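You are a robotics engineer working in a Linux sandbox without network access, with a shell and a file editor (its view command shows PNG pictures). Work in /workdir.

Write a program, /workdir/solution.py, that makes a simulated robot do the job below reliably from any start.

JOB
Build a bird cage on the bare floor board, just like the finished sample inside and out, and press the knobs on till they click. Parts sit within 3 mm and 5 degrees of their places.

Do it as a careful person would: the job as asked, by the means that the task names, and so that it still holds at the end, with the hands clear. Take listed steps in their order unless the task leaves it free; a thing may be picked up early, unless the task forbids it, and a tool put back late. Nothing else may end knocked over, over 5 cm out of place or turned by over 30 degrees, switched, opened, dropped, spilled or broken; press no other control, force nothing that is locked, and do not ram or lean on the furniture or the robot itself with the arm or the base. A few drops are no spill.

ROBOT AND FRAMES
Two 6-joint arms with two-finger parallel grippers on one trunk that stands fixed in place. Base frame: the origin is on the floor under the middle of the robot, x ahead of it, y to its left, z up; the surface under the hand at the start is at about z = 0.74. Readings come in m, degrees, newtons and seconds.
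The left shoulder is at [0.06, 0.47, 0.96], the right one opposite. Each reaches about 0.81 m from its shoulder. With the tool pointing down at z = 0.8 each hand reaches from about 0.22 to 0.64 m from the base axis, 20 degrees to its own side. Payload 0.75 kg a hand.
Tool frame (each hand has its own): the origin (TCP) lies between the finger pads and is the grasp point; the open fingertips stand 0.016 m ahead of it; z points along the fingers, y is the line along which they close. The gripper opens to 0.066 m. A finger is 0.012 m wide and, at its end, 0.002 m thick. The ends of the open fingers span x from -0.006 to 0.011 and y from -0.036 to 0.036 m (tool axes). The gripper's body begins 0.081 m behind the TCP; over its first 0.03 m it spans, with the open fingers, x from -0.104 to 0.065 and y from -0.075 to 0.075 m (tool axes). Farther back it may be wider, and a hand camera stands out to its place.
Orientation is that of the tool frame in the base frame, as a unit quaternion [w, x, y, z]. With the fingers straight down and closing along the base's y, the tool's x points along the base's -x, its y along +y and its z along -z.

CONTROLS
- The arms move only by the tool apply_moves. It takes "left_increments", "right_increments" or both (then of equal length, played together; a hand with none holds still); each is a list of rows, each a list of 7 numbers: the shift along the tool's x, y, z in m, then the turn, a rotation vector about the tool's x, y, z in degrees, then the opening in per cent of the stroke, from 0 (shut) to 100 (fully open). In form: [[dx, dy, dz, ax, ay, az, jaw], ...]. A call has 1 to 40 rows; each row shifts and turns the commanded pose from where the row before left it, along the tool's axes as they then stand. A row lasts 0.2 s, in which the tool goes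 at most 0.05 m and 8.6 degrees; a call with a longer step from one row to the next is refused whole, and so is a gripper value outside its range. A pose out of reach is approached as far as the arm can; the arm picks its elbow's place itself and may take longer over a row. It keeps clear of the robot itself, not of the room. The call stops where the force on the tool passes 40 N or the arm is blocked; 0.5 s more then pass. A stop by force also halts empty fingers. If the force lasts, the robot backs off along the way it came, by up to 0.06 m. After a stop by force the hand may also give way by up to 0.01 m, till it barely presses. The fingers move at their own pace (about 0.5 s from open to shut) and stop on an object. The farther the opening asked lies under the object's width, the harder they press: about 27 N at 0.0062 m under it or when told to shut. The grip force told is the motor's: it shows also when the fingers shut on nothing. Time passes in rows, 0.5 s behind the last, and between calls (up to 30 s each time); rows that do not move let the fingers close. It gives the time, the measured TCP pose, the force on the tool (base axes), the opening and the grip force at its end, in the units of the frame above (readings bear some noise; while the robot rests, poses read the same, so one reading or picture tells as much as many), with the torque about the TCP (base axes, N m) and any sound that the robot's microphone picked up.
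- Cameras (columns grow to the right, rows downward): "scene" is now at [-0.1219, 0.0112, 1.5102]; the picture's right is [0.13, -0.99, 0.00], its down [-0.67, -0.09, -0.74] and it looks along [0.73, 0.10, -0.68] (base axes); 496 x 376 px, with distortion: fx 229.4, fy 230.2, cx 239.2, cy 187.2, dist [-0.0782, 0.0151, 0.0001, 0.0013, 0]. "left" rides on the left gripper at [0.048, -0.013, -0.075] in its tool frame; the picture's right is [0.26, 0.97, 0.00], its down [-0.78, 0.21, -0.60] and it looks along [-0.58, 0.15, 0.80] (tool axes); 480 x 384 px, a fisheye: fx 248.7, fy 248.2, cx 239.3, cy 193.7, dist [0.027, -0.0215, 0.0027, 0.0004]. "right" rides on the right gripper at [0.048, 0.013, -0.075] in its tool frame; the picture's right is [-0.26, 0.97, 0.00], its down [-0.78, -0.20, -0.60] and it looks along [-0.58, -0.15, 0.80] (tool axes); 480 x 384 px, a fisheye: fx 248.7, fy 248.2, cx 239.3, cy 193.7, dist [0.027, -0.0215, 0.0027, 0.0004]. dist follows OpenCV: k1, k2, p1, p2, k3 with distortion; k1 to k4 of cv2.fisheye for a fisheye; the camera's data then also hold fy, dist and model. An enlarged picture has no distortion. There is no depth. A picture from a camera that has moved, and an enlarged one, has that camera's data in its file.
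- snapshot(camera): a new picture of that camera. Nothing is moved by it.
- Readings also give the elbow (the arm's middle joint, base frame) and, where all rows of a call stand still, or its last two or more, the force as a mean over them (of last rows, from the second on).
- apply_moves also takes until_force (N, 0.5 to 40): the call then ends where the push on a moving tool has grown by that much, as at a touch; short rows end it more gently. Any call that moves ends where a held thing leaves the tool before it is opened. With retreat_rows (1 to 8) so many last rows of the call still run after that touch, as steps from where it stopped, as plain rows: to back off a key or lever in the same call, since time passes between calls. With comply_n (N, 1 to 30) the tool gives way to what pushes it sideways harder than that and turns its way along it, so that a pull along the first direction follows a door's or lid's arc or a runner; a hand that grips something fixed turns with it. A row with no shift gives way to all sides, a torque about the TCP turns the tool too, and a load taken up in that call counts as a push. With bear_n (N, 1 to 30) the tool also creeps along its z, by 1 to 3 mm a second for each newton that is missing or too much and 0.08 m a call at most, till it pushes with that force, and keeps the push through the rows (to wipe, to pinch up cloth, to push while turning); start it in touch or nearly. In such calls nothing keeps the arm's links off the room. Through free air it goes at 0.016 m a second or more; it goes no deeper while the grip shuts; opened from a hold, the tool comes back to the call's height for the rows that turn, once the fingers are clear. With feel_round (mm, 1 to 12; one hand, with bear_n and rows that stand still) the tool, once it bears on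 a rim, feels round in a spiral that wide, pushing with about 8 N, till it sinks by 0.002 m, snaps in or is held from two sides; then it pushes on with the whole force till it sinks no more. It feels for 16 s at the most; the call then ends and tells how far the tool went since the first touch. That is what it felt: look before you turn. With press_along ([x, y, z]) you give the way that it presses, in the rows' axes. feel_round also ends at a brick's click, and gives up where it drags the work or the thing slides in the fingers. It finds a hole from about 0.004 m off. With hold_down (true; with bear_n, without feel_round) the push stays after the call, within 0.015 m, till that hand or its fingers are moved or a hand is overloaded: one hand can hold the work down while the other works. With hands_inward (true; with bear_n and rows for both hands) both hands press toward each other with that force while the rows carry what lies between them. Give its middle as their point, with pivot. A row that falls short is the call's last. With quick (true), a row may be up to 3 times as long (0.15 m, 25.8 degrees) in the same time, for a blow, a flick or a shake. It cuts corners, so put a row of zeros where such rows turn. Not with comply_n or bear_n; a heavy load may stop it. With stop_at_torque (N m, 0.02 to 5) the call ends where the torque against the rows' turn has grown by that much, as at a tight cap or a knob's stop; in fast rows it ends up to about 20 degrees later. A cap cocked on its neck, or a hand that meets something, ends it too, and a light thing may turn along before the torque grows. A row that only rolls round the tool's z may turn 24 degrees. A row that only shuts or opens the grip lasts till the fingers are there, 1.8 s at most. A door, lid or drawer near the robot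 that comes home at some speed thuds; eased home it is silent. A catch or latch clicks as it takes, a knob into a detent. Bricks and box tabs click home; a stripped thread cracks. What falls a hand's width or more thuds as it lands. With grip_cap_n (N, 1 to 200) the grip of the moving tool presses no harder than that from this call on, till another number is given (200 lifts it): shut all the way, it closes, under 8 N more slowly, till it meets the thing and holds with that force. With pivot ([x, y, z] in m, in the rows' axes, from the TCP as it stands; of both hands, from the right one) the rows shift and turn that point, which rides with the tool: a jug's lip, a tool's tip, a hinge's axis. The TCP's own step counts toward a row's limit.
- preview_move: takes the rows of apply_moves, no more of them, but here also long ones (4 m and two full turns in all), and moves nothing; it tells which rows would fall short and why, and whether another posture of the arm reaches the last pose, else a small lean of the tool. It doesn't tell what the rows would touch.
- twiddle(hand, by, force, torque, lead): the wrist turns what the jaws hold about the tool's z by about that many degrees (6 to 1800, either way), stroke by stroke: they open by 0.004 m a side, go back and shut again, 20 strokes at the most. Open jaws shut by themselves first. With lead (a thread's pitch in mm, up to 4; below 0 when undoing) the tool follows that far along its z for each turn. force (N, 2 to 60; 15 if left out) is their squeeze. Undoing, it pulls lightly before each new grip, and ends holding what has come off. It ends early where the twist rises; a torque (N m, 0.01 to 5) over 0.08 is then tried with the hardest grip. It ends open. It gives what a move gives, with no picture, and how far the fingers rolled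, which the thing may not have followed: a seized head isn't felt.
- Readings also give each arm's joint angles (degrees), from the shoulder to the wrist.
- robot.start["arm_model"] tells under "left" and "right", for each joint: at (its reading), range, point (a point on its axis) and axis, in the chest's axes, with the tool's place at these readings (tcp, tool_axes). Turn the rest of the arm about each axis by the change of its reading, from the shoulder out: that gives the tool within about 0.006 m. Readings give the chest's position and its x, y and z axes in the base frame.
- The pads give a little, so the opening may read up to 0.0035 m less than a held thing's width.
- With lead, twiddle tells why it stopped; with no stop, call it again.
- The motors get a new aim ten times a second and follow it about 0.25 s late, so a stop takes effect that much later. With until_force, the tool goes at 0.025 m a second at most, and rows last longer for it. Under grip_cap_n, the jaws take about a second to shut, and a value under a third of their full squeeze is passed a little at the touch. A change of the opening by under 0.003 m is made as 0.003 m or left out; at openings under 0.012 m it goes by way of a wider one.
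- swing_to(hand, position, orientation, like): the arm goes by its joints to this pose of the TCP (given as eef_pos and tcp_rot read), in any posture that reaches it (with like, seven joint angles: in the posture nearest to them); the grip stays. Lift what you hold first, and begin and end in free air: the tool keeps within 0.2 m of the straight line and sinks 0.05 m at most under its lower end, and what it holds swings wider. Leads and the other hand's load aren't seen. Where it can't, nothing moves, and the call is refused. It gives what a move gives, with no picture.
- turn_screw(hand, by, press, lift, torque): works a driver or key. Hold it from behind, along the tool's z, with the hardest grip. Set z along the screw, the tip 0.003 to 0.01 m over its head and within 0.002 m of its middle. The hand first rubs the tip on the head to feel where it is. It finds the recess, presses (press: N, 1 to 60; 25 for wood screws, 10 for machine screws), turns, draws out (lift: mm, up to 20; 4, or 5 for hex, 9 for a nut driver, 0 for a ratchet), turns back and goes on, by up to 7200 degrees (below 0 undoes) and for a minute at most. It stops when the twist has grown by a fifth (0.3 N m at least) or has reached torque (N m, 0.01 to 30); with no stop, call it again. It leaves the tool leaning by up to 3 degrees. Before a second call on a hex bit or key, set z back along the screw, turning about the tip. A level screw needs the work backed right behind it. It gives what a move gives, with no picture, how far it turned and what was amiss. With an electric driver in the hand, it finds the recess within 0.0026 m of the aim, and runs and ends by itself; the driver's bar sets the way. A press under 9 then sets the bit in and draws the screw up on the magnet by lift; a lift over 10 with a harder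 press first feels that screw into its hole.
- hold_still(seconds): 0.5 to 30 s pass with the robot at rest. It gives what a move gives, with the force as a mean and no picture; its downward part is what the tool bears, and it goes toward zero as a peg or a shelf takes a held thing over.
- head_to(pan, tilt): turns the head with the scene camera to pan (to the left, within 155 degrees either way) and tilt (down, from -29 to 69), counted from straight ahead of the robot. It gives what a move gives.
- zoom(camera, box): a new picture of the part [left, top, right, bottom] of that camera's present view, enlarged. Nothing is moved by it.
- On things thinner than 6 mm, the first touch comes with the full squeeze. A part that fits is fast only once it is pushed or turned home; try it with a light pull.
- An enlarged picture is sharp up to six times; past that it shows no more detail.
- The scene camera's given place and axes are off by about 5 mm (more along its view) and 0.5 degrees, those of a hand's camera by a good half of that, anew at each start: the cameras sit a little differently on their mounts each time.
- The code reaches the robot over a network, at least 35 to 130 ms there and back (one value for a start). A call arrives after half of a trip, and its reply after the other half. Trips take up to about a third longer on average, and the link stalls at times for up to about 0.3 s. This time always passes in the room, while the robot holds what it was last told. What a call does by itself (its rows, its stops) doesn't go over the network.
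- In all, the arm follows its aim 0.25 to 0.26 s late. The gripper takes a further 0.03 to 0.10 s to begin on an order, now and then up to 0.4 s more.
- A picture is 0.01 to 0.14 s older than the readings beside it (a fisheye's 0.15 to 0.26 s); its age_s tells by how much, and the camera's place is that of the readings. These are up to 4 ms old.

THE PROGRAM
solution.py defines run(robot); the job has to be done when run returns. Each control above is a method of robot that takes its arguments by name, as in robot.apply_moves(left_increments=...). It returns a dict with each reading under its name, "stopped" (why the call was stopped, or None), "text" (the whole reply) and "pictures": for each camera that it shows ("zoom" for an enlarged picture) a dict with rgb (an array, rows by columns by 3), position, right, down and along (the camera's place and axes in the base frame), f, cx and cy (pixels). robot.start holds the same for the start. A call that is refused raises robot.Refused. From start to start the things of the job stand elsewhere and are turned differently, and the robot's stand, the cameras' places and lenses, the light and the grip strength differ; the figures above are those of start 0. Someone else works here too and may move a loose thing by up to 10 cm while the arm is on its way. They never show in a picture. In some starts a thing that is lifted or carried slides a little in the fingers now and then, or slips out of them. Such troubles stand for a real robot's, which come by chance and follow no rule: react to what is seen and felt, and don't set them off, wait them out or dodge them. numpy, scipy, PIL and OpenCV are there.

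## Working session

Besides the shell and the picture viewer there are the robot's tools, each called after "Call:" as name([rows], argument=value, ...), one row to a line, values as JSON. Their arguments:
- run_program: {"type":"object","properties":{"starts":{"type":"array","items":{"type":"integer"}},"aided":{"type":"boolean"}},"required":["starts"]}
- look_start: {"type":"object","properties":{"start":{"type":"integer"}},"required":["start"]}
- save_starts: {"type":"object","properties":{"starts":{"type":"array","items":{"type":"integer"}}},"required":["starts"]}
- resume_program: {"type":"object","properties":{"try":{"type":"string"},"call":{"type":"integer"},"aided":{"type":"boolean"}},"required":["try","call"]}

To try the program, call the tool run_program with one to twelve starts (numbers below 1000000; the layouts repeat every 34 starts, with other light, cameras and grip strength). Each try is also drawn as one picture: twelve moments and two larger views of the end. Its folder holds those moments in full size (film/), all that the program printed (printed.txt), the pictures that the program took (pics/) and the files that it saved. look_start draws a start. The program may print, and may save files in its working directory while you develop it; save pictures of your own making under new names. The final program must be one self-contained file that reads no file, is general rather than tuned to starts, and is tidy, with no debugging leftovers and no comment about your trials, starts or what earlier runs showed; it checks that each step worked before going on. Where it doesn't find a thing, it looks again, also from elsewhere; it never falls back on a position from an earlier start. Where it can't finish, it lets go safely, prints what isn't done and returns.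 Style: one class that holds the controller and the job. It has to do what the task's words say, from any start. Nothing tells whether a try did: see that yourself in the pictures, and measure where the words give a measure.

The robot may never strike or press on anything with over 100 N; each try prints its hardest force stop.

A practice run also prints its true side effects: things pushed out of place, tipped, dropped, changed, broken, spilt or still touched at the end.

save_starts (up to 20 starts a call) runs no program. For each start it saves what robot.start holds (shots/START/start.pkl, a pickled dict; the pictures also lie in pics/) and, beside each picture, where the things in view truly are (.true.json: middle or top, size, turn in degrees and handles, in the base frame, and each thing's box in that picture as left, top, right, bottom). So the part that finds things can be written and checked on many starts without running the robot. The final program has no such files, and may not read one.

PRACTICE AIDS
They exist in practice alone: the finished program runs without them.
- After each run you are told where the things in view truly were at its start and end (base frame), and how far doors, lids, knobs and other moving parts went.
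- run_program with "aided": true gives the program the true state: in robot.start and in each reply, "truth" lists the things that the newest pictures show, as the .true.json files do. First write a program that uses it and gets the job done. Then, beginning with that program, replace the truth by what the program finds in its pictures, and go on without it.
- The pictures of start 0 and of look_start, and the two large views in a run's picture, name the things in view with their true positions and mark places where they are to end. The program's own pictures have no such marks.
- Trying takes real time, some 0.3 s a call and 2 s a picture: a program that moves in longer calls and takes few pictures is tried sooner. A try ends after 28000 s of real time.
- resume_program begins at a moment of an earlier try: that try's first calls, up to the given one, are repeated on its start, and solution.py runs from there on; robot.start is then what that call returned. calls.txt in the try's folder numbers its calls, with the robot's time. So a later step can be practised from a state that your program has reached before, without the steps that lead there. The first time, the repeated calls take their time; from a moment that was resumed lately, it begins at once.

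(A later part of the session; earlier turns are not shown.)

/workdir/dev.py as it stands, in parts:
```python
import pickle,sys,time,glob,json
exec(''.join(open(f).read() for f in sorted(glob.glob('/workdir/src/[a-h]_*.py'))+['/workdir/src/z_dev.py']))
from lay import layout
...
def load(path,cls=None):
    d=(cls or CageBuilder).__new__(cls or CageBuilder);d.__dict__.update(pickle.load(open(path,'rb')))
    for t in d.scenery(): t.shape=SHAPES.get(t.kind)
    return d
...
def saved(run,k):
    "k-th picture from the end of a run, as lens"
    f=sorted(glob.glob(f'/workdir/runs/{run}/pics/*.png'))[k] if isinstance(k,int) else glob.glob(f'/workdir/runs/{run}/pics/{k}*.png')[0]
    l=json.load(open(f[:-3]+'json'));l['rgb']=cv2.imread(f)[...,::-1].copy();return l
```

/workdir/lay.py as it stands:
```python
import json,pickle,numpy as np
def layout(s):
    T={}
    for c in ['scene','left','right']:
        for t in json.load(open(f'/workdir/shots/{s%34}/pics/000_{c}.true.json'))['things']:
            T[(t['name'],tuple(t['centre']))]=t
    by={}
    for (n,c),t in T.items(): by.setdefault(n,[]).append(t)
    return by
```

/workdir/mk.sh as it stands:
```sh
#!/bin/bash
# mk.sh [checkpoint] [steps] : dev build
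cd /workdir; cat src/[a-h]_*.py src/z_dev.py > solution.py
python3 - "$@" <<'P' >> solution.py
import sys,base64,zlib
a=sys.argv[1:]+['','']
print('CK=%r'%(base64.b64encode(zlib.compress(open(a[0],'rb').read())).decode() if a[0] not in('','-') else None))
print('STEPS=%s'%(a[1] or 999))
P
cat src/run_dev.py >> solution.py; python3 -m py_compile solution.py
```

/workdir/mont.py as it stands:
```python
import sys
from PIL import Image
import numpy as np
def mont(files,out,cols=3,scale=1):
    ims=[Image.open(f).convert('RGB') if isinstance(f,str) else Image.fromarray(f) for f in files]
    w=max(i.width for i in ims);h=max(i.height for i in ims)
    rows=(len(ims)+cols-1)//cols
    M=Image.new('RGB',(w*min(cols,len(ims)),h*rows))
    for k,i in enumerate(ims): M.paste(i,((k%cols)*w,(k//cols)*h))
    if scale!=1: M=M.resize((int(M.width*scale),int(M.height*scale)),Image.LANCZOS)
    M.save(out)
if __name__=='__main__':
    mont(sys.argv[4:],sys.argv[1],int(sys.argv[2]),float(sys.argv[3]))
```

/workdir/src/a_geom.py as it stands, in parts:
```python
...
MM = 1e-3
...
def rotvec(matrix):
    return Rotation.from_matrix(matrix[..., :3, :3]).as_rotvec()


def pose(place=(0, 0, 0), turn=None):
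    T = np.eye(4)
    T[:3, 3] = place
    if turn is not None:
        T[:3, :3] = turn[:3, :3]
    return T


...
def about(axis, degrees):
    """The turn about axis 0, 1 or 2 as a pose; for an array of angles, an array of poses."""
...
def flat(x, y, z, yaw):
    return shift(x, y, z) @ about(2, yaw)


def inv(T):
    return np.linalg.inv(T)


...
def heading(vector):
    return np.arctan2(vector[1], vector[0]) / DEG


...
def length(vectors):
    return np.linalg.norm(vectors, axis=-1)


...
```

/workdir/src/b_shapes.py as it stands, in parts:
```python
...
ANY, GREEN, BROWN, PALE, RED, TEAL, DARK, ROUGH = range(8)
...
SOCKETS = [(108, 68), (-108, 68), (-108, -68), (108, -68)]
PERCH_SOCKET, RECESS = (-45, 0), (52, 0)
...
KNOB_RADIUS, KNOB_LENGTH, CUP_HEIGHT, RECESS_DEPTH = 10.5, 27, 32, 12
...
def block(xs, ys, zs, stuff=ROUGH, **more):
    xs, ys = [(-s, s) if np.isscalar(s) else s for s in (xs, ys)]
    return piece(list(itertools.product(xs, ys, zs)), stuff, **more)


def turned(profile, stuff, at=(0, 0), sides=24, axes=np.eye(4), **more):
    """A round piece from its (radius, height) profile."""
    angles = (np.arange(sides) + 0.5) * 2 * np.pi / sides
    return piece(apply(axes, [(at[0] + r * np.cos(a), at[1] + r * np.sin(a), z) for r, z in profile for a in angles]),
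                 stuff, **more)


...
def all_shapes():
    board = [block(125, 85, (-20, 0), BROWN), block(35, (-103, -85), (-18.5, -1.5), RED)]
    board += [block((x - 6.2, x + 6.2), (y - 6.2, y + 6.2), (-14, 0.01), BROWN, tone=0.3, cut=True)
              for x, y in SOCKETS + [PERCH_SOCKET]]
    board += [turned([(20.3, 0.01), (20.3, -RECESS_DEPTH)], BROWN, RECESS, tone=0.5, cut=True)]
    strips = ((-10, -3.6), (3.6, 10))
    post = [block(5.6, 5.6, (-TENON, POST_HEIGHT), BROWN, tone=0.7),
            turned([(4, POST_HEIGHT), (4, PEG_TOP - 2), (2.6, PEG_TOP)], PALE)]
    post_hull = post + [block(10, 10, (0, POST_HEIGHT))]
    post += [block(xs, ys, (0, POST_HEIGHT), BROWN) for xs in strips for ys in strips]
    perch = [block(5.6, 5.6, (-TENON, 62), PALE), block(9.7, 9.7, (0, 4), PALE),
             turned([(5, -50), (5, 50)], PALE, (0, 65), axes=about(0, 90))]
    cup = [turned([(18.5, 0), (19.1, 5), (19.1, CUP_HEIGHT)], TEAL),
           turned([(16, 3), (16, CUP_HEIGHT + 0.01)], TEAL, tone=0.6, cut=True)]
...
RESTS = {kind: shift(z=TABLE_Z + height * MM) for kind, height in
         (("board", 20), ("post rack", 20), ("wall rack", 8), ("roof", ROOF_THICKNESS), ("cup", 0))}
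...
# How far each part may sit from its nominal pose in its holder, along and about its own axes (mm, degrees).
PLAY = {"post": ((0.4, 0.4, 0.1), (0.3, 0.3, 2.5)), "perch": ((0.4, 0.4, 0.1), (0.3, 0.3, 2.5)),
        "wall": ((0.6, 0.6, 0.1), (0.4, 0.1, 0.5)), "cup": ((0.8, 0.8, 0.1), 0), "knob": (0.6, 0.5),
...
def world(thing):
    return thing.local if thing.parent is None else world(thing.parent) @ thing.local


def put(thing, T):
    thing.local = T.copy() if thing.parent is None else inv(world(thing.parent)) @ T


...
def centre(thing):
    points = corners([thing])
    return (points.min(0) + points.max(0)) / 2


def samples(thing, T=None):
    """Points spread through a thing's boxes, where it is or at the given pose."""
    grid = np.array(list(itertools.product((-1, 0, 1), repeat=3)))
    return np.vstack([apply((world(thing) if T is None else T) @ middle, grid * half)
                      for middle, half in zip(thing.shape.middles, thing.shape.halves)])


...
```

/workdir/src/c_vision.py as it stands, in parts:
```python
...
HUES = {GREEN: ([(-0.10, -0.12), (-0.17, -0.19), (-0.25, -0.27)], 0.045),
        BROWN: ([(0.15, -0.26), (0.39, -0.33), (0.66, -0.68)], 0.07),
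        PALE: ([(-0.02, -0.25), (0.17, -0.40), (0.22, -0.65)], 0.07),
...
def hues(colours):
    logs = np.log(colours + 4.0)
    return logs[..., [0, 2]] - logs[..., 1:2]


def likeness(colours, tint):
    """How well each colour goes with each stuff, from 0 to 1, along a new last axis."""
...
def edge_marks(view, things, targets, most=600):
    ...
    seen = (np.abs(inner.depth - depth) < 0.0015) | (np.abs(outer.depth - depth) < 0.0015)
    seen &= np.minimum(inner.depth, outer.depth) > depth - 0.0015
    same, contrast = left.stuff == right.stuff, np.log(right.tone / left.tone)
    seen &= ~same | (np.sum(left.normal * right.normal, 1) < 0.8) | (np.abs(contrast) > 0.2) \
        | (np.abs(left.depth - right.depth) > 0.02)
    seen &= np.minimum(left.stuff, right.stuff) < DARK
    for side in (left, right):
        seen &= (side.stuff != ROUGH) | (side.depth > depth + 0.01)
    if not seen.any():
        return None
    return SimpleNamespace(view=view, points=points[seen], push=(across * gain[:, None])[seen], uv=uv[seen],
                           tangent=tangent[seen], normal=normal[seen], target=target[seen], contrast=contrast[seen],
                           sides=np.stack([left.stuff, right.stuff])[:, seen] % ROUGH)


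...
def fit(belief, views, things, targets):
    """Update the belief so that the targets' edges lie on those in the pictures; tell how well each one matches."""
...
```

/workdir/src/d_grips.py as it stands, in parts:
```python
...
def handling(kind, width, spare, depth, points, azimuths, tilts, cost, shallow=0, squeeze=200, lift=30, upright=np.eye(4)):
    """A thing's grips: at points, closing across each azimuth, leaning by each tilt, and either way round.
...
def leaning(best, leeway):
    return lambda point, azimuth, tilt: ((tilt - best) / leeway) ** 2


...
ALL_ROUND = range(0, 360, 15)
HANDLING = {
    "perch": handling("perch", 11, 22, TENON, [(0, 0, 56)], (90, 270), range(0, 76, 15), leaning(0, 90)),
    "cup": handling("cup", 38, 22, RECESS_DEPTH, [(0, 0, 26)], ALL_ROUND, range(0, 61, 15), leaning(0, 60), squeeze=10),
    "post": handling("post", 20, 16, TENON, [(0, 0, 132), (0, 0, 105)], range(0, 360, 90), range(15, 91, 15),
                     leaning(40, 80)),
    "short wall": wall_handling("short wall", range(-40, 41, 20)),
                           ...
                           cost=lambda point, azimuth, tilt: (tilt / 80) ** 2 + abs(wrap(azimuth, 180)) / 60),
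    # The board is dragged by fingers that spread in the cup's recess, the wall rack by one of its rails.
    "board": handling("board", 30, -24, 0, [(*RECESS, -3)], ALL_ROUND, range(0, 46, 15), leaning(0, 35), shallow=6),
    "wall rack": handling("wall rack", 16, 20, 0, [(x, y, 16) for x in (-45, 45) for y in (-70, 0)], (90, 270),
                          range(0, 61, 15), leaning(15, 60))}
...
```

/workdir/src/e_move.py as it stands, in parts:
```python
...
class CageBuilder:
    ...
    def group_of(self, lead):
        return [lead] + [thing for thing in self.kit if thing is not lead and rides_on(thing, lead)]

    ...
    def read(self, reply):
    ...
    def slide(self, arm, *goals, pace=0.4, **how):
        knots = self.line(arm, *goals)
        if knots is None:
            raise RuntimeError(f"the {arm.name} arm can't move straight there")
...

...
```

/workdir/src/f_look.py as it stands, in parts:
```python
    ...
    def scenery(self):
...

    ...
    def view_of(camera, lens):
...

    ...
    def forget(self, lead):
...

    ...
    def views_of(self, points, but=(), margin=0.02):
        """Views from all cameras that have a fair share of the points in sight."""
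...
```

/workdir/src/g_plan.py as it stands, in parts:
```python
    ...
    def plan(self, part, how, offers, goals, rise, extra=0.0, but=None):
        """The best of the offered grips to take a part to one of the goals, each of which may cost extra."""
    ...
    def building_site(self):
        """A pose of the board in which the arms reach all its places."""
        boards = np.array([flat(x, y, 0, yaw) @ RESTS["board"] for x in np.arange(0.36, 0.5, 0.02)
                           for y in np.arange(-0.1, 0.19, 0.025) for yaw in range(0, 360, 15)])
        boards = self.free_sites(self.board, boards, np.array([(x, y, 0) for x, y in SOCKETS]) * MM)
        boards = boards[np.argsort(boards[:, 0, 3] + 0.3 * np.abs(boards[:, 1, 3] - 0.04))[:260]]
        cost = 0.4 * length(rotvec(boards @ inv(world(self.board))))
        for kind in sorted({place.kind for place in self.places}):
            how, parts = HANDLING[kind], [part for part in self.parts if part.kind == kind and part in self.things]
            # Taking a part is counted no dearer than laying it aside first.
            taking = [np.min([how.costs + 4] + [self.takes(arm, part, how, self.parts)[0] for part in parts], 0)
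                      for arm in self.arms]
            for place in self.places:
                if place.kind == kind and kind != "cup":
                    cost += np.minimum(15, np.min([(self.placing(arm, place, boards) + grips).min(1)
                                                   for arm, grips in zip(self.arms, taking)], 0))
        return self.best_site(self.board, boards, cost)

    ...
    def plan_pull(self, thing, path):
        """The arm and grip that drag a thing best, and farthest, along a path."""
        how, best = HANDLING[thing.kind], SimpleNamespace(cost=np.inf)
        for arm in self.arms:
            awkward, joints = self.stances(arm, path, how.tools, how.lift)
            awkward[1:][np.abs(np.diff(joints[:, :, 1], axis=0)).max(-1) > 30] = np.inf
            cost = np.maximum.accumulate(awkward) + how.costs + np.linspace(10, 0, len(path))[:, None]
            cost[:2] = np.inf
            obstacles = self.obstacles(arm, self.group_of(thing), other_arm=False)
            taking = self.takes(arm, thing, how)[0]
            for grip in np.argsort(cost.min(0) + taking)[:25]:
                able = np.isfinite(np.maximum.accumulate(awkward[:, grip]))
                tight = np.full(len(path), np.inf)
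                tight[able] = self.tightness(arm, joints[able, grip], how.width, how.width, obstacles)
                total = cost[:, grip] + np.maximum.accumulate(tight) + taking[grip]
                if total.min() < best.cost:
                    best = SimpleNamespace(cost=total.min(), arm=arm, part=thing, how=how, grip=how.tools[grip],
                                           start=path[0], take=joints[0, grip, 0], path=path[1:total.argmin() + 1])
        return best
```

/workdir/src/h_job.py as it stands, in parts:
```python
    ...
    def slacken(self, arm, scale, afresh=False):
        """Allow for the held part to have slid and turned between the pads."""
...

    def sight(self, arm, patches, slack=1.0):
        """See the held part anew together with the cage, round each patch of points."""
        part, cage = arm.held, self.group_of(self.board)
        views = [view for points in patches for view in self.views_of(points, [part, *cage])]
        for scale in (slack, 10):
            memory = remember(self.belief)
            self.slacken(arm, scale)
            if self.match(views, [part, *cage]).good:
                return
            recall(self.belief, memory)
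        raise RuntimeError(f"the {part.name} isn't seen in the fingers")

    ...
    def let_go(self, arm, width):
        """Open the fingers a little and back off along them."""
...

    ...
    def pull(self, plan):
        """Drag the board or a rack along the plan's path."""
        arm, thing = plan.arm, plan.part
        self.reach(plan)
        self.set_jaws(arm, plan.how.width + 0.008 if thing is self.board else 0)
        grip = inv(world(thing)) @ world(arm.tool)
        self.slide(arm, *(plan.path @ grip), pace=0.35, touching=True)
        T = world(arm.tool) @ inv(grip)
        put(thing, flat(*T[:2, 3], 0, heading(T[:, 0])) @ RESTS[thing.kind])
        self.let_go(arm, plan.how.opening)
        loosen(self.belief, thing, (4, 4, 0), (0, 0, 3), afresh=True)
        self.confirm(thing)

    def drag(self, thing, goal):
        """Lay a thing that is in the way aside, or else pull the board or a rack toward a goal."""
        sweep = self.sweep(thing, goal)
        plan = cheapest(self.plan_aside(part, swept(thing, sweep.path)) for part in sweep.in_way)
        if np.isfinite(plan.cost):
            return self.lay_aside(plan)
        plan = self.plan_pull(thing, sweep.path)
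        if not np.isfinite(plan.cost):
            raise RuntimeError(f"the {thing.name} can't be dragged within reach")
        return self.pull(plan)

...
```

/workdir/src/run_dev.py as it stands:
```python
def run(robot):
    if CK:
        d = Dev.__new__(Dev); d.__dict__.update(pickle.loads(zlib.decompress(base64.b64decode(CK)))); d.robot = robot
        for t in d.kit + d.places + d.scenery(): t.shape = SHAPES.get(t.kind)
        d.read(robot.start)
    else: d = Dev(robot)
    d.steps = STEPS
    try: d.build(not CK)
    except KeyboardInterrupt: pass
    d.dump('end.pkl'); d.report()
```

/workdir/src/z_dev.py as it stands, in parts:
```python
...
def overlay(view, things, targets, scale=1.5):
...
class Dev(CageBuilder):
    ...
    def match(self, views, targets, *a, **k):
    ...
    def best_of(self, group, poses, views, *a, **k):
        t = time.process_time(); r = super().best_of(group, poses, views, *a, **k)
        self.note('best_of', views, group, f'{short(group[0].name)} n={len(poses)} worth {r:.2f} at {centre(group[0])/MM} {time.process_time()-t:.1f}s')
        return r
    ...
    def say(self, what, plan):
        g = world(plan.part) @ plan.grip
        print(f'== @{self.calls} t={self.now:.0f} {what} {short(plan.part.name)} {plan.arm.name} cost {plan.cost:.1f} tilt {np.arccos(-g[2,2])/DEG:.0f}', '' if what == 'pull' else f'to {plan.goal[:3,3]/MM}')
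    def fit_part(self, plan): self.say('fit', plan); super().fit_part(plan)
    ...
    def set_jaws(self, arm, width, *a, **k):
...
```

View /workdir/m.png

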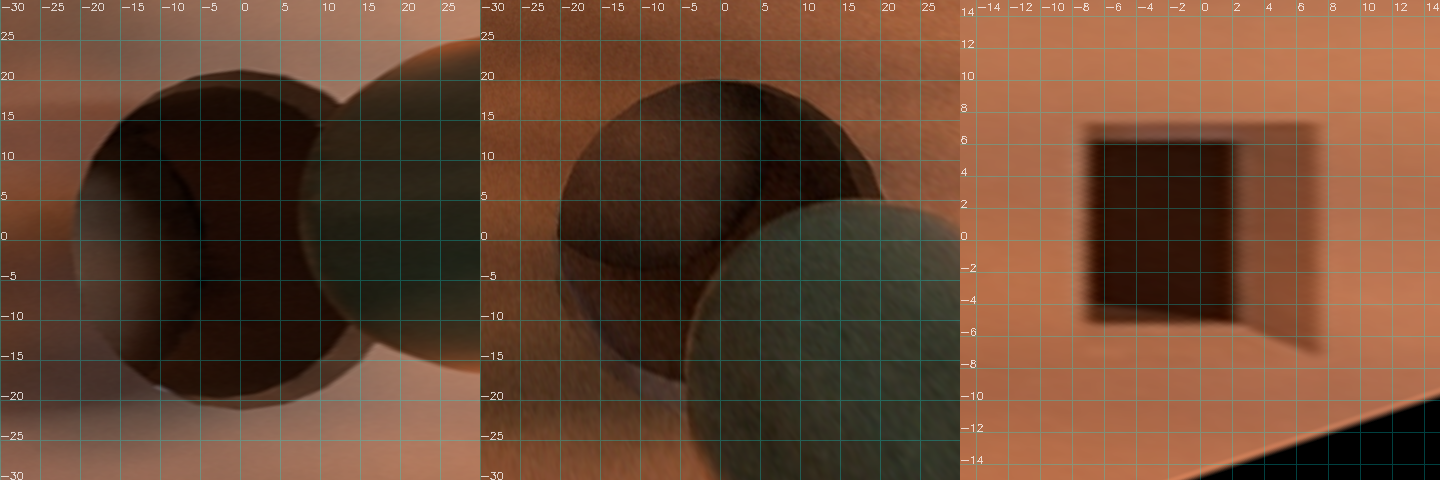

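```bash
cd /workdir
python3 - <<'E'
p='src/b_shapes.py';s=open(p).read()
old=s[s.index("    board += [block((x - 6.2"):s.index("    strips = ")]
new='''    for at in SOCKETS + [PERCH_SOCKET]:
        board += [turned([(7.3 * 2 ** 0.5, 0.01), (5.8 * 2 ** 0.5, -1.5)], BROWN, at, 4, tone=0.9, cut=True),
                  turned([(5.8 * 2 ** 0.5, -1.49), (5.8 * 2 ** 0.5, -14)], BROWN, at, 4, tone=0.3, cut=True)]
    board += [turned([(21.2, 0.01), (19.6, -1.6)], BROWN, RECESS, tone=0.7, cut=True),
              turned([(19.6, -1.59), (19.6, -RECESS_DEPTH)], BROWN, RECESS, tone=0.5, cut=True)]
'''
s=s.replace(old,new)
s=s.replace('"post": ((0.4, 0.4, 0.1), (0.3, 0.3, 2.5)), "perch": ((0.4, 0.4, 0.1), (0.3, 0.3, 2.5))','"post": ((0.3, 0.3, 0.1), (0.3, 0.3, 2)), "perch": ((0.3, 0.3, 0.1), (0.3, 0.3, 2))')
open(p,'w').write(s)
p='src/c_vision.py';s=open(p).read()
s=s.replace('''    if not seen.any():
        return None
''','''    if not seen.any():
        return None
    sides = np.stack([left.stuff, right.stuff])[:, seen] % ROUGH
    sides[(sides == TEAL) & (sides[::-1] == BROWN)] = ANY  # the glossy cup mirrors the board
''')
s=s.replace("sides=np.stack([left.stuff, right.stuff])[:, seen] % ROUGH)","sides=sides)")
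open(p,'w').write(s)
p='src/d_grips.py';s=open(p).read()
old=s[s.index("    # The board is dragged"):s.index('    "wall rack": handling')]
new='''    # The board is dragged by the strip beside the cup's recess, or else by fingers that spread in the recess.
    "board": handling("board", 55, 10, 0, [(97.5, 0, 0)], (90, 270), range(0, 51, 10), leaning(0, 40), shallow=2.5),
    "hooked board": handling("board", 30, -24, 0, [(*RECESS, -3)], ALL_ROUND, range(0, 46, 15), shallow=6,
                             cost=lambda point, azimuth, tilt: 4 + (tilt / 35) ** 2),
'''
s=s.replace(old,new)
s=s.replace("for y in (-70, 0)]","for y in (-115, -70, -35, 0)]")
open(p,'w').write(s)
p='src/g_plan.py';s=open(p).read()
s=s.replace('''        how, best = HANDLING[thing.kind], SimpleNamespace(cost=np.inf)
        for arm in self.arms:
''','''        best = SimpleNamespace(cost=np.inf)
        for arm, how in itertools.product(self.arms, [how for name, how in HANDLING.items() if name.endswith(thing.kind)]):
''')
s=s.replace("cost = 0.4 * length(rotvec(boards","cost = 0.6 * length(rotvec(boards")
open(p,'w').write(s)
p='src/h_job.py';s=open(p).read()
old=s[s.index("        self.set_jaws(arm, plan.how.width + 0.008 if thing is self.board"):s.index("    def drag(self")]
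new='''        self.set_jaws(arm, plan.how.width + 0.008 if plan.how.opening < plan.how.width else 0)
        grip = inv(world(thing)) @ world(arm.tool)
        self.slide(arm, *(plan.path @ grip), pace=0.4, touching=True)
        T, pivot = world(arm.tool) @ inv(grip), world(arm.tool)[:3, 3]
        put(thing, flat(*T[:2, 3], 0, heading(T[:, 0])) @ RESTS[thing.kind])
        self.let_go(arm, plan.how.opening)
        slips = pose(pivot) @ about(2, np.arange(-40, 41, 10)) @ pose(-pivot) @ world(thing)
        if not self.best_of(self.group_of(thing), slips, self.views_of(samples(thing), [thing], 0.04), (5, 5, 0), (0, 0, 4)):
            self.forget(thing)

'''
s=s.replace(old,new)
s=s.replace("if self.match(views, [part, *cage]).good:","if self.match(views, [part, *cage], 0.35).good:")
open(p,'w').write(s)
p='src/z_dev.py';s=open(p).read()
s=s.replace("'' if what == 'pull'","f'width {plan.how.width/MM:.0f} to {plan.path[-1][:2,3]/MM} {heading(plan.path[-1][:,0]):.0f}' if what == 'pull'")
s=s.replace("at {centre(group[0])/MM}","at {centre(group[0])/MM} {heading(world(group[0])[:,0]):.0f}")
open(p,'w').write(s)
E
cat > t_r.py <<'E'
from dev import *
run='015_start0';ims=[]
for ck,pics in (('fail12*',('146','147')),('fail15*',('177','178','179'))):
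    d=load(glob.glob(f'runs/{run}/{ck}.pkl')[0]);L,R=d.arms
    vs=[d.view_of(c,saved(run,k)) for c,k in zip([d.head,L.camera,R.camera][-len(pics):],pics)]
    d.slacken(L,1);T=[L.held,d.board]
    r=fit(d.belief,vs,d.scenery(),T);print(r)
    ims+=[overlay(v,d.scenery(),T,1.2) for v in vs[-2:]]
mont(ims,'m.png',2,1)
E
python3 t_r.py
```

```text
namespace(match={'cup': np.float64(0.40476190476190477), 'board': np.float64(0.6506329113924051)}, count={'cup': np.int64(459), 'board': np.int64(392)}, overall=np.float64(0.5156794425087108), strain=3.4507669897196735)
namespace(match={'cup': np.float64(0.5385694249649369), 'board': np.float64(0.7363896848137536)}, count={'cup': np.int64(710), 'board': np.int64(695)}, overall=np.float64(0.6346289752650177), strain=2.095788081603157)
```

View /workdir/m.png

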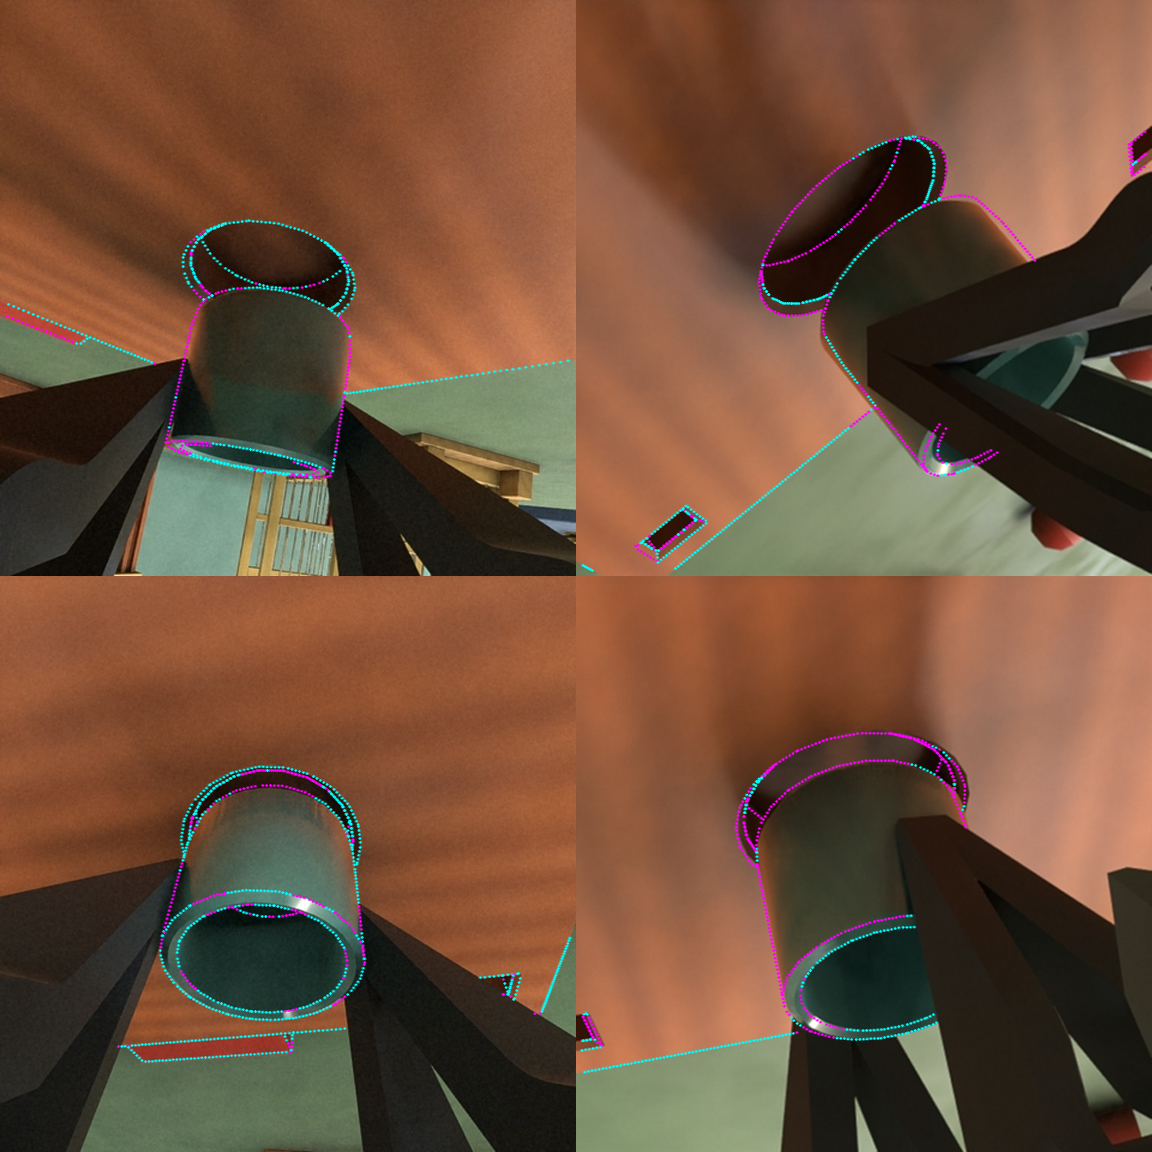

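```bash
cd /workdir && cat > t_r.py <<'E'
from dev import *
run='015_start0'
d=load(glob.glob(f'runs/{run}/fail12*.pkl')[0]);L,R=d.arms
for k,pts in (('179',[(240,120),(300,125),(350,100),(400,200),(100,100),(230,142),(160,190),(280,145),(200,250),(260,200)]),('147',[(300,100),(200,140),(230,180),(400,100),(100,300),(190,235),(260,150)])):
    im=cv2.blur(saved(run,k)['rgb'].astype(np.float32),(3,3))
    for u,v in pts: c=im[v,u];print(k,(u,v),c,hues(c)-R.camera.tint,likeness(c[None],R.camera.tint)[0,1:7])
print(R.camera.tint,L.camera.tint)
E
python3 t_r.py
```

```text
179 (240, 120) [110.67  60.89  33.56] [ 0.49 -0.49] [0.   1.   0.05 0.05 0.   0.01]
179 (300, 125) [127.44  86.    67.  ] [ 0.3  -0.18] [0.   0.26 0.07 0.05 0.   0.06]
179 (350, 100) [161.22 115.11  95.11] [ 0.25 -0.13] [0.   0.08 0.05 0.03 0.   0.  ]
179 (400, 200) [191.11 136.33 114.  ] [ 0.25 -0.11] [0.   0.07 0.04 0.03 0.   0.  ]
179 (100, 100) [147.67  85.78  53.44] [ 0.45 -0.39] [0.   1.   0.06 0.07 0.   0.01]
179 (230, 142) [88.   59.22 44.33] [ 0.3  -0.21] [0.   0.47 0.14 0.05 0.   0.07]
179 (160, 190) [30.89 13.78  6.22] [ 0.6  -0.49] [0.   0.98 0.03 0.14 0.   0.01]
179 (280, 145) [67.56 50.22 39.78] [ 0.2  -0.16] [0.   0.09 0.11 0.03 0.   0.27]
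179 (200, 250) [54.22 56.67 39.78] [-0.12 -0.27] [0.66 0.01 0.05 0.   0.03 0.56]
179 (260, 200) [52.11 50.33 35.56] [-0.05 -0.26] [0.2  0.01 0.11 0.01 0.02 0.69]
147 (300, 100) [125.78  91.22  74.67] [ 0.23 -0.13] [0.   0.08 0.07 0.02 0.   0.16]
147 (200, 140) [90.89 52.22 34.11] [ 0.44 -0.33] [0.   0.98 0.06 0.13 0.   0.01]
147 (230, 180) [20.78  7.44  2.78] [ 0.69 -0.47] [0.   0.67 0.02 0.34 0.   0.01]
147 (400, 100) [176.56 125.67  99.78] [ 0.25 -0.16] [0.   0.13 0.08 0.03 0.   0.  ]
147 (100, 300) [158.33 106.22  80.89] [ 0.31 -0.2 ] [0.   0.4  0.09 0.05 0.   0.  ]
147 (190, 235) [31.67 12.78  4.56] [ 0.68 -0.61] [0.   0.99 0.02 0.07 0.   0.  ]
147 (260, 150) [32.11 10.89  3.22] [ 0.81 -0.66] [0.   0.59 0.01 0.07 0.   0.  ]
[ 0.08 -0.06] [ 0.04 -0.05]
```

```bash
cd /workdir && sed -i 's/BROWN: (\[(0.15, -0.26), (0.39, -0.33), (0.66, -0.68)\]/BROWN: ([(0.17, -0.27), (0.27, -0.17), (0.66, -0.68)]/' src/c_vision.py && ./mk.sh - 11 && cat > show.sh <<'E'
#!/bin/bash
# show.sh run : short log
grep -v "^  \[" /workdir/runs/$1/printed.txt | cut -c1-${2:-170}
E
chmod +x show.sh; sed -i "s/^    d.dump('end.pkl'); d.report()/    d.dump('end.pkl'); print('\\\\n' * 1500)/" src/run_dev.py; cat src/run_dev.py | tail -2; ./mk.sh - 11
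```

```text
    except KeyboardInterrupt: pass
    d.dump('end.pkl'); print('\n' * 1500)
```

Call:
run_program(starts=[0,1,11,31])

```text
start 0: the program ran to its end; ended at 290 s after 179 calls; force stops 0; side effects: cage cup is still touched; picture: runs/016_start0/film.png
truly, at the start (base frame, m): cage floor board middle [0.523, 0.126, 0.75], turned 91.0 degrees; cage post middle [0.352, -0.177, 0.84], turned -89.0 degrees; cage post middle [0.353, -0.227, 0.84], turned -89.0 degrees; cage post middle [0.354, -0.277, 0.84], turned -89.0 degrees; cage post middle [0.355, -0.327, 0.84], turned -89.0 degrees; short cage wall middle [0.458, 0.393, 0.822], turned -68.0 degrees; short cage wall middle [0.523, 0.42, 0.822], turned -68.0 degrees; cage door wall middle [0.587, 0.446, 0.822], turned -68.0 degrees; long cage wall middle [0.652, 0.472, 0.822], turned -68.0 degrees; bird perch middle [0.351, -0.127, 0.788], turned -89.0 degrees; seed cup middle [0.439, -0.093, 0.756], turned -95.0 degrees; cage roof middle [0.523, -0.326, 0.76], turned 77.0 degrees; corner knob middle [0.281, 0.193, 0.75], turned -108.0 degrees; corner knob middle [0.262, -0.024, 0.75], turned -94.0 degrees; corner knob middle [0.373, 0.426, 0.75], turned 6.0 degrees; corner knob middle [0.289, -0.181, 0.75], turned -85.0 degrees
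truly, at the end (base frame, m): cage floor board middle [0.395, 0.097, 0.75], turned 92.0 degrees; cage post middle [0.352, -0.177, 0.84], turned -89.0 degrees; cage post middle [0.353, -0.227, 0.84], turned -89.0 degrees; cage post middle [0.354, -0.277, 0.84], turned -89.0 degrees; cage post middle [0.355, -0.327, 0.84], turned -89.0 degrees; short cage wall middle [0.458, 0.393, 0.822], turned -68.0 degrees; short cage wall middle [0.523, 0.42, 0.822], turned -68.0 degrees; cage door wall middle [0.587, 0.446, 0.822], turned -68.0 degrees; long cage wall middle [0.652, 0.472, 0.822], turned -68.0 degrees; bird perch middle [0.351, -0.127, 0.788], turned -89.0 degrees; seed cup middle [0.385, 0.148, 0.763], turned 30.0 degrees; cage roof middle [0.523, -0.326, 0.76], turned 77.0 degrees; corner knob middle [0.345, 0.336, 0.75], turned 35.0 degrees; corner knob middle [0.322, -0.438, 0.75], turned -124.0 degrees; corner knob middle [0.373, 0.426, 0.75], turned 6.0 degrees; corner knob middle [0.289, -0.181, 0.75], turned -85.0 degrees
 -0.21 -0.04] 0.1s
  [48@157] match left+right ok cup:0.37/469 board:0.64/296 all 0.47 strain 2.1 moved [-0.05  0.12 -0.16] [-0.01 -0.13  0.01] 0.1s
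  [49@163] match left+right BAD cup:0.32/298 board:0.77/151 all 0.47 strain 1.7 moved [0. 0. 0.] [0. 0. 0.] 0.1s
  [50@163] match left+right BAD cup:0.35/298 board:0.77/149 all 0.49 strain 1.8 moved [0. 0. 0.] [0. 0. 0.] 0.1s
the cup isn't seen in the fingers
== @167 t=275 fit cup left cost 2.7 tilt 44 to [384.62 155.49 748.  ]
  [51@171] match left+right ok cup:0.43/430 board:0.83/373 all 0.62 strain 1.4 moved [-0.28  0.03 -0.17] [-0.03  0.1   0.03] 0.1s
  [52@174] match left+right ok cup:0.43/471 board:0.76/247 all 0.54 strain 1.6 moved [-0.05  0.04  0.15] [ 0.03 -0.01  0.01] 0.1s
  [53@179] match left+right BAD cup:0.34/316 board:0.79/148 all 0.48 strain 1.8 moved [0. 0. 0.] [0. 0. 0.] 0.1s
  [54@179] match left+right BAD cup:0.31/318 board:0.81/136 all 0.46 strain 1.8 moved [0. 0. 0.] [0. 0. 0.] 0.1s
the cup isn't seen in the fingers

start 1: the program ran to its end; ended at 429 s after 267 calls; force stops 0; side effects: none; picture: runs/016_start1/film.png
truly, at the start (base frame, m): cage floor board middle [0.508, -0.021, 0.75], turned -100.0 degrees; cage post middle [0.332, -0.259, 0.84], turned -88.0 degrees; cage post middle [0.334, -0.309, 0.84], turned -88.0 degrees; cage post middle [0.335, -0.359, 0.84], turned -88.0 degrees; cage post middle [0.337, -0.409, 0.84], turned -88.0 degrees; short cage wall middle [0.297, 0.321, 0.822], turned -85.0 degrees; short cage wall middle [0.367, 0.327, 0.822], turned -85.0 degrees; cage door wall middle [0.437, 0.332, 0.822], turned -85.0 degrees; long cage wall middle [0.506, 0.338, 0.822], turned -85.0 degrees; bird perch middle [0.33, -0.209, 0.788], turned -88.0 degrees; seed cup middle [0.311, -0.033, 0.756], turned 176.0 degrees; cage roof middle [0.562, -0.377, 0.76], turned 87.0 degrees; corner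 knob middle [0.47, 0.188, 0.75], turned 84.0 degrees; corner knob middle [0.298, -0.124, 0.75], turned 135.0 degrees; corner knob middle [0.416, -0.202, 0.75], turned 96.0 degrees; corner knob middle [0.289, 0.088, 0.75], turned -138.0 degrees
truly, at the end (base frame, m): cage floor board middle [0.389, 0.086, 0.75], turned 166.0 degrees; cage post middle [0.298, 0.169, 0.84], turned 78.0 degrees; cage post middle [0.333, -0.309, 0.84], turned -88.0 degrees; cage post middle [0.266, 0.037, 0.84], turned -12.0 degrees; cage post middle [0.337, -0.409, 0.84], turned -88.0 degrees; short cage wall middle [0.297, 0.321, 0.822], turned -85.0 degrees; short cage wall middle [0.367, 0.327, 0.822], turned -85.0 degrees; cage door wall middle [0.437, 0.332, 0.822], turned -85.0 degrees; long cage wall middle [0.506, 0.338, 0.822], turned -85.0 degrees; bird perch middle [0.431, 0.067, 0.788], turned 166.0 degrees; seed cup middle [0.336, 0.09, 0.762], turned -120.0 degrees; cage roof middle [0.562, -0.377, 0.76], turned 87.0 degrees; corner knob middle [0.47, 0.188, 0.75], turned 84.0 degrees; corner knob middle [0.298, -0.124, 0.75], turned 135.0 degrees; corner knob middle [0.416, -0.202, 0.75], turned 96.0 degrees; corner knob middle [0.352, 0.54, 0.75], turned 108.0 degrees
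85 fit perch 1/postR right cost 0.5 tilt 30 to [427.39  64.88 760.  ]
  [70@245] match scene+right ok perch 1/postR:0.88/308 postR:0.90/400 post 3/postR:0.83/342 all 0.89 strain 2.1 moved [ 0.19 -0.26  0.  ] [-0.05  0.01 -0.18] 0.1s
   jaws @247 0 -> 10.8
  [71@253] match scene+left+right ok perch 1/postR:0.78/692 board:0.78/601 post 2/postR:0.71/364 all 0.76 strain 2.7 moved [0.18 0.75 0.24] [ 0.31 -0.64 -0.12] 0.2s
  [72@257] match scene+left+right ok perch 1/postR:0.76/704 board:0.79/558 post 2/postR:0.70/362 all 0.75 strain 2.7 moved [-0.12 -0.06  0.07] [-0.08  0.05 -0.01] 0.2s
  [73@262] match scene+left+right ok perch 1/postR:0.75/678 board:0.83/500 post 2/postR:0.80/330 all 0.78 strain 2.7 moved [-0.92 -0.88 -0.25] [-0.74  0.55  0.16] 0.2s
   plug off [-0.22 -0.35  0.44] [ 0.45 -0.47 -0.08] tool [0.88 0.63 0.47]
  [74@267] match scene+left+right ok perch 1/postR:0.77/701 board:0.85/557 post 2/postR:0.70/388 all 0.77 strain 1.7 moved [-0.09 -0.09  0.08] [ 0.17  0.16 -0.31] 0.2s

start 11: the program ran to its end; ended at 331 s after 196 calls; force stops 0; side effects: cage knob1 is still touched; picture: runs/016_start11/film.png
truly, at the start (base frame, m): cage floor board middle [0.553, 0.139, 0.75], turned 90.0 degrees; cage post middle [0.392, -0.193, 0.84], turned -100.0 degrees; cage post middle [0.383, -0.242, 0.84], turned -100.0 degrees; cage post middle [0.374, -0.292, 0.84], turned -100.0 degrees; cage post middle [0.365, -0.341, 0.84], turned -100.0 degrees; short cage wall middle [0.389, 0.368, 0.822], turned -67.0 degrees; short cage wall middle [0.453, 0.396, 0.822], turned -67.0 degrees; cage door wall middle [0.517, 0.423, 0.822], turned -67.0 degrees; long cage wall middle [0.582, 0.451, 0.822], turned -67.0 degrees; bird perch middle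 [0.401, -0.144, 0.788], turned -100.0 degrees; seed cup middle [0.329, 0.166, 0.756], turned 64.0 degrees; cage roof middle [0.626, -0.176, 0.76], turned 90.0 degrees; corner knob middle [0.356, 0.251, 0.75], turned 63.0 degrees; corner knob middle [0.457, -0.038, 0.75], turned 144.0 degrees; corner knob middle [0.371, 0.021, 0.75], turned 7.0 degrees; corner knob middle [0.304, 0.315, 0.75], turned -117.0 degrees
truly, at the end (base frame, m): cage floor board middle [0.38, 0.045, 0.75], turned 77.0 degrees; cage post middle [0.392, -0.193, 0.84], turned -100.0 degrees; cage post middle [0.383, -0.242, 0.84], turned -100.0 degrees; cage post middle [0.374, -0.292, 0.84], turned -100.0 degrees; cage post middle [0.365, -0.341, 0.84], turned -100.0 degrees; short cage wall middle [0.389, 0.368, 0.822], turned -67.0 degrees; short cage wall middle [0.453, 0.396, 0.822], turned -67.0 degrees; cage door wall middle [0.517, 0.423, 0.822], turned -67.0 degrees; long cage wall middle [0.582, 0.451, 0.822], turned -67.0 degrees; bird perch middle [0.401, -0.144, 0.788], turned -100.0 degrees; seed cup middle [0.383, 0.098, 0.762], turned -30.0 degrees; cage roof middle [0.626, -0.176, 0.76], turned 90.0 degrees; corner knob middle [0.356, 0.251, 0.75], turned 63.0 degrees; corner knob middle [0.387, -0.047, 0.9], turned -113.0 degrees; corner knob middle [0.304, 0.315, 0.75], turned -117.0 degrees; post rack middle [0.383, -0.242, 0.75], turned -100.0 degrees
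0s
  [60@168] best_of scene knob 1 n=0 worth 0.00 at [451.28 -31.63 750.5 ] 143 0.0s
  [61@168] best_of scene knob 1 n=0 worth 0.00 at [451.28 -31.63 750.5 ] 143 0.0s
== @168 t=291 fit cup left cost 1.2 tilt 0 to [378.   104.42 748.  ]
  [62@172] match scene+left ok cup:0.72/469 all 0.71 strain 0.2 moved [-0.06  0.04  0.  ] [ 0.    0.   -0.12] 0.1s
   jaws @174 0 -> 37.4
  [63@180] match scene+left+right ok cup:0.42/783 board:0.73/624 all 0.56 strain 1.7 moved [ 0.2   0.03 -0.66] [-0.16 -0.43  0.01] 0.1s
  [64@184] match scene+left+right ok cup:0.42/838 board:0.78/485 all 0.55 strain 2.0 moved [ 0.08  0.09 -0.18] [-0.01 -0.14  0.01] 0.1s
  [65@191] match scene+left+right ok cup:0.51/657 board:0.85/500 all 0.65 strain 1.5 moved [-0.05  0.18  0.25] [0.4  0.15 0.01] 0.1s
   plug off [-0.02  0.44  0.86] [ 0.22  0.07 -0.13] tool [0.08 0.3  0.86]
  [66@196] match scene+left+right BAD cup:0.34/723 board:0.79/514 all 0.53 strain 2.4 moved [0. 0. 0.] [0. 0. 0.] 0.1s
the cup isn't where it was

start 31: the program ran to its end; ended at 225 s after 173 calls; force stops 0; side effects: none; picture: runs/016_start31/film.png
truly, at the start (base frame, m): cage floor board middle [0.468, 0.105, 0.75], turned -76.0 degrees; cage post middle [0.366, -0.176, 0.84], turned -84.0 degrees; cage post middle [0.371, -0.226, 0.84], turned -84.0 degrees; cage post middle [0.377, -0.276, 0.84], turned -84.0 degrees; cage post middle [0.382, -0.325, 0.84], turned -84.0 degrees; short cage wall middle [0.366, 0.417, 0.822], turned -87.0 degrees; short cage wall middle [0.435, 0.42, 0.822], turned -87.0 degrees; cage door wall middle [0.505, 0.424, 0.822], turned -87.0 degrees; long cage wall middle [0.575, 0.428, 0.822], turned -87.0 degrees; bird perch middle [0.36, -0.127, 0.788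], turned -84.0 degrees; seed cup middle [0.289, 0.358, 0.756], turned 90.0 degrees; cage roof middle [0.6, -0.202, 0.76], turned 92.0 degrees; corner knob middle [0.391, 0.299, 0.75], turned 34.0 degrees; corner knob middle [0.274, -0.091, 0.75], turned 96.0 degrees; corner knob middle [0.263, -0.189, 0.75], turned -173.0 degrees; corner knob middle [0.284, -0.322, 0.75], turned -21.0 degrees
truly, at the end (base frame, m): cage floor board middle [0.378, 0.071, 0.75], turned -2.0 degrees; cage post middle [0.366, -0.176, 0.84], turned -84.0 degrees; cage post middle [0.371, -0.226, 0.84], turned -84.0 degrees; cage post middle [0.377, -0.276, 0.84], turned -84.0 degrees; cage post middle [0.382, -0.325, 0.84], turned -84.0 degrees; short cage wall middle [0.366, 0.417, 0.822], turned -87.0 degrees; short cage wall middle [0.435, 0.42, 0.822], turned -87.0 degrees; cage door wall middle [0.505, 0.424, 0.822], turned -87.0 degrees; long cage wall middle [0.575, 0.428, 0.822], turned -87.0 degrees; bird perch middle [0.36, -0.127, 0.788], turned -84.0 degrees; seed cup middle [0.289, 0.358, 0.756], turned 90.0 degrees; cage roof middle [0.6, -0.202, 0.76], turned 92.0 degrees; corner knob middle [0.391, 0.299, 0.75], turned 34.0 degrees; corner knob middle [0.274, -0.091, 0.75], turned 96.0 degrees; corner knob middle [0.263, -0.189, 0.75], turned -173.0 degrees; corner knob middle [0.284, -0.322, 0.75], turned -21.0 degrees
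-0.   -0.01] 0.0s
   jaws @124 0 -> 54.0
  [47@129] best_of scene+left board n=9 worth 0.85 at [382.98  80.46 750.  ] -3 0.6s
== @132 t=186 pull board left cost 0.5 tilt 10 width 55 to [380.  75.] -0
  [48@135] match scene ok board:0.90/353 all 0.88 strain 0.1 moved [-0.17 -0.06  0.  ] [ 0.   -0.   -0.03] 0.0s
   jaws @138 0 -> 53.9
  [49@142] best_of scene board n=9 worth 0.89 at [383.3   79.49 750.  ] -3 0.4s
== @145 t=198 pull board left cost 0.5 tilt 10 width 55 to [380.  75.] 0
  [50@149] match scene+left ok board:0.85/609 all 0.84 strain 0.7 moved [-0.04  0.05  0.  ] [0.   0.   0.02] 0.1s
   jaws @153 0 -> 54.0
  [51@158] best_of scene+left board n=9 worth 0.85 at [382.73  77.11 750.  ] -2 0.7s
== @161 t=211 pull board left cost 0.5 tilt 10 width 55 to [380.  75.] -0
  [52@164] match scene ok board:0.91/348 all 0.90 strain 0.1 moved [-0.06 -0.07  0.  ] [-0.   -0.   -0.02] 0.0s
   jaws @169 0 -> 54.1
  [53@173] best_of scene board n=9 worth 0.88 at [381.99  77.53 750.  ] -2 0.4s
```

```bash
cd /workdir; for s in 0 1 11 31; do ls -lt --time-style=full-iso runs/016_start$s/*.pkl | sed -n '1p;$p' | awk '{printf "%s ",substr($7,1,8)}'; echo; done; for s in 1 11 31; do echo; echo START $s; ./show.sh 016_start$s | grep .; done; grep -A12 "aside knob" runs/016_start11/printed.txt | cut -c1-150 | head -40
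```

```text
23:54:46 23:50:09 
23:56:48 23:50:10 
23:55:48 23:50:10 
23:53:42 23:50:10 

START 1
== @44 t=79 aside cup left cost 1.2 tilt 15 to [623.72 383.63 740.  ]
   jaws @50 0 -> 37.2
== @65 t=125 aside knob 4 left cost 2.2 tilt 0 to [342.09 531.51 750.5 ]
   jaws @73 0 -> 19.8
== @89 t=163 pull board right cost 3.7 tilt 0 width 55 to [413.34  50.02] -171
   jaws @95 0 -> 53.8
== @105 t=195 pull board left cost 0.2 tilt 10 width 55 to [380.  75.] 165
   jaws @111 0 -> 54.0
no cup is found
== @131 t=236 fit cup left cost 1.8 tilt 0 to [332.97  87.7  748.  ]
   jaws @139 0 -> 36.8
   plug off [ 0.31  0.4  -1.97] [-0.31  0.02  0.04] tool [-0.63  0.15 -1.96]
== @164 t=276 fit post 2/postR right cost 0.3 tilt 45 to [294.84 167.06 760.  ]
   jaws @173 0 -> 19.2
   plug off [-0.58  0.39  0.71] [-0.12  0.1  -0.29] tool [-0.75 -0.16  0.72]
== @199 t=331 fit post 4/postR right cost 0.3 tilt 15 to [262.45  34.96 760.  ]
   jaws @206 0 -> 19.2
   plug off [-0.9  -2.84 17.39] [-2.08  0.53  0.01] tool [ 0.78  1.82 17.37]
   plug off [-0.23 -0.1   1.19] [-0.2   0.15  0.32] tool [0.22 0.31 1.2 ]
== @240 t=385 fit perch 1/postR right cost 0.5 tilt 30 to [427.39  64.88 760.  ]
   jaws @247 0 -> 10.8
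   plug off [-0.22 -0.35  0.44] [ 0.45 -0.47 -0.08] tool [0.88 0.63 0.47]

START 11
== @44 t=78 aside cup left cost 0.8 tilt 0 to [339.35 546.37 740.  ]
   jaws @50 0 -> 37.2
== @60 t=120 aside knob 3 right cost 3.6 tilt 14 to [ 298.55 -440.32  750.5 ]
the knob 3 has moved
== @68 t=143 aside knob 3 right cost 3.8 tilt 14 to [ 471.48 -355.8   750.5 ]
   jaws @76 0 -> 19.6
== @86 t=176 aside knob 1 right cost 4.2 tilt 14 to [ 312.43 -440.31  750.5 ]
   jaws @93 0 -> 18.5
the fingers missed the knob 1
== @101 t=198 pull board left cost 0.0 tilt 0 width 55 to [360.  50.] 75
   jaws @109 0 -> 53.8
== @119 t=226 pull board left cost 0.0 tilt 0 width 55 to [360.  50.] 75
   jaws @125 0 -> 53.8
== @135 t=247 pull board left cost 0.0 tilt 0 width 55 to [360.  50.] 75
   jaws @142 0 -> 53.8
== @152 t=270 pull board left cost 0.0 tilt 0 width 55 to [360.  50.] 75
   jaws @158 0 -> 53.8
== @168 t=291 fit cup left cost 1.2 tilt 0 to [378.   104.42 748.  ]
   jaws @174 0 -> 37.4
   plug off [-0.02  0.44  0.86] [ 0.22  0.07 -0.13] tool [0.08 0.3  0.86]
the cup isn't where it was

START 31
== @43 t=63 pull board right cost 5.9 tilt 40 width 55 to [392.51  79.06] -10
   jaws @49 0 -> 54.7
== @58 t=105 pull board left cost 1.4 tilt 20 width 55 to [380.  75.] 0
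   jaws @65 0 -> 54.5
== @73 t=127 pull board left cost 0.4 tilt 10 width 55 to [380.  75.] -0
   jaws @81 0 -> 53.9
== @88 t=147 pull board left cost 0.5 tilt 10 width 55 to [380.  75.] -0
   jaws @96 0 -> 54.0
== @104 t=161 pull board left cost 0.5 tilt 10 width 55 to [380.  75.] 0
   jaws @111 0 -> 54.0
== @118 t=174 pull board left cost 0.5 tilt 10 width 55 to [380.  75.] -0
   jaws @124 0 -> 54.0
== @132 t=186 pull board left cost 0.5 tilt 10 width 55 to [380.  75.] -0
   jaws @138 0 -> 53.9
== @145 t=198 pull board left cost 0.5 tilt 10 width 55 to [380.  75.] 0
   jaws @153 0 -> 54.0
== @161 t=211 pull board left cost 0.5 tilt 10 width 55 to [380.  75.] -0
   jaws @169 0 -> 54.1
== @60 t=120 aside knob 3 right cost 3.6 tilt 14 to [ 298.55 -440.32  750.5 ]
  [35@64] best_of right knob 3 n=8 worth 0.87 at [366.03  25.91 750.5 ] 5 0.3s
the knob 3 has moved
== @68 t=143 aside knob 3 right cost 3.8 tilt 14 to [ 471.48 -355.8   750.5 ]
  [36@71] best_of right knob 3 n=8 worth 0.87 at [365.85  25.96 750.5 ] 7 0.3s
   jaws @76 0 -> 19.6
  [37@83] best_of scene+right knob 3 n=8 worth 0.83 at [ 476.15 -365.89  750.5 ] -67 0.4s
== @86 t=176 aside knob 1 right cost 4.2 tilt 14 to [ 312.43 -440.31  750.5 ]
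  [38@89] best_of right knob 1 n=8 worth 0.65 at [451.97 -31.76 750.5 ] 143 0.3s
   jaws @93 0 -> 18.5
the fingers missed the knob 1
  [39@101] best_of scene knob 1 n=0 worth 0.00 at [451.97 -31.76 750.5 ] 143 0.0s
  [40@101] best_of scene knob 1 n=0 worth 0.00 at [451.97 -31.76 750.5 ] 143 0.0s
  [41@101] best_of scene knob 1 n=0 worth 0.00 at [451.97 -31.76 750.5 ] 143 0.0s
== @101 t=198 pull board left cost 0.0 tilt 0 width 55 to [360.  50.] 75
  [42@105] match scene+left ok board:0.85/705 all 0.84 strain 0.7 moved [0.04 0.05 0.  ] [-0.    0.   -0.01] 0.1s
   jaws @109 0 -> 53.8
  [43@114] best_of scene+left board n=9 worth 0.82 at [370.59  54.52 750.  ] 78 0.7s
  [44@119] best_of scene knob 1 n=0 worth 0.00 at [451.98 -31.73 750.5 ] 143 0.0s
  [45@119] best_of scene knob 1 n=0 worth 0.00 at [451.98 -31.73 750.5 ] 143 0.0s
```

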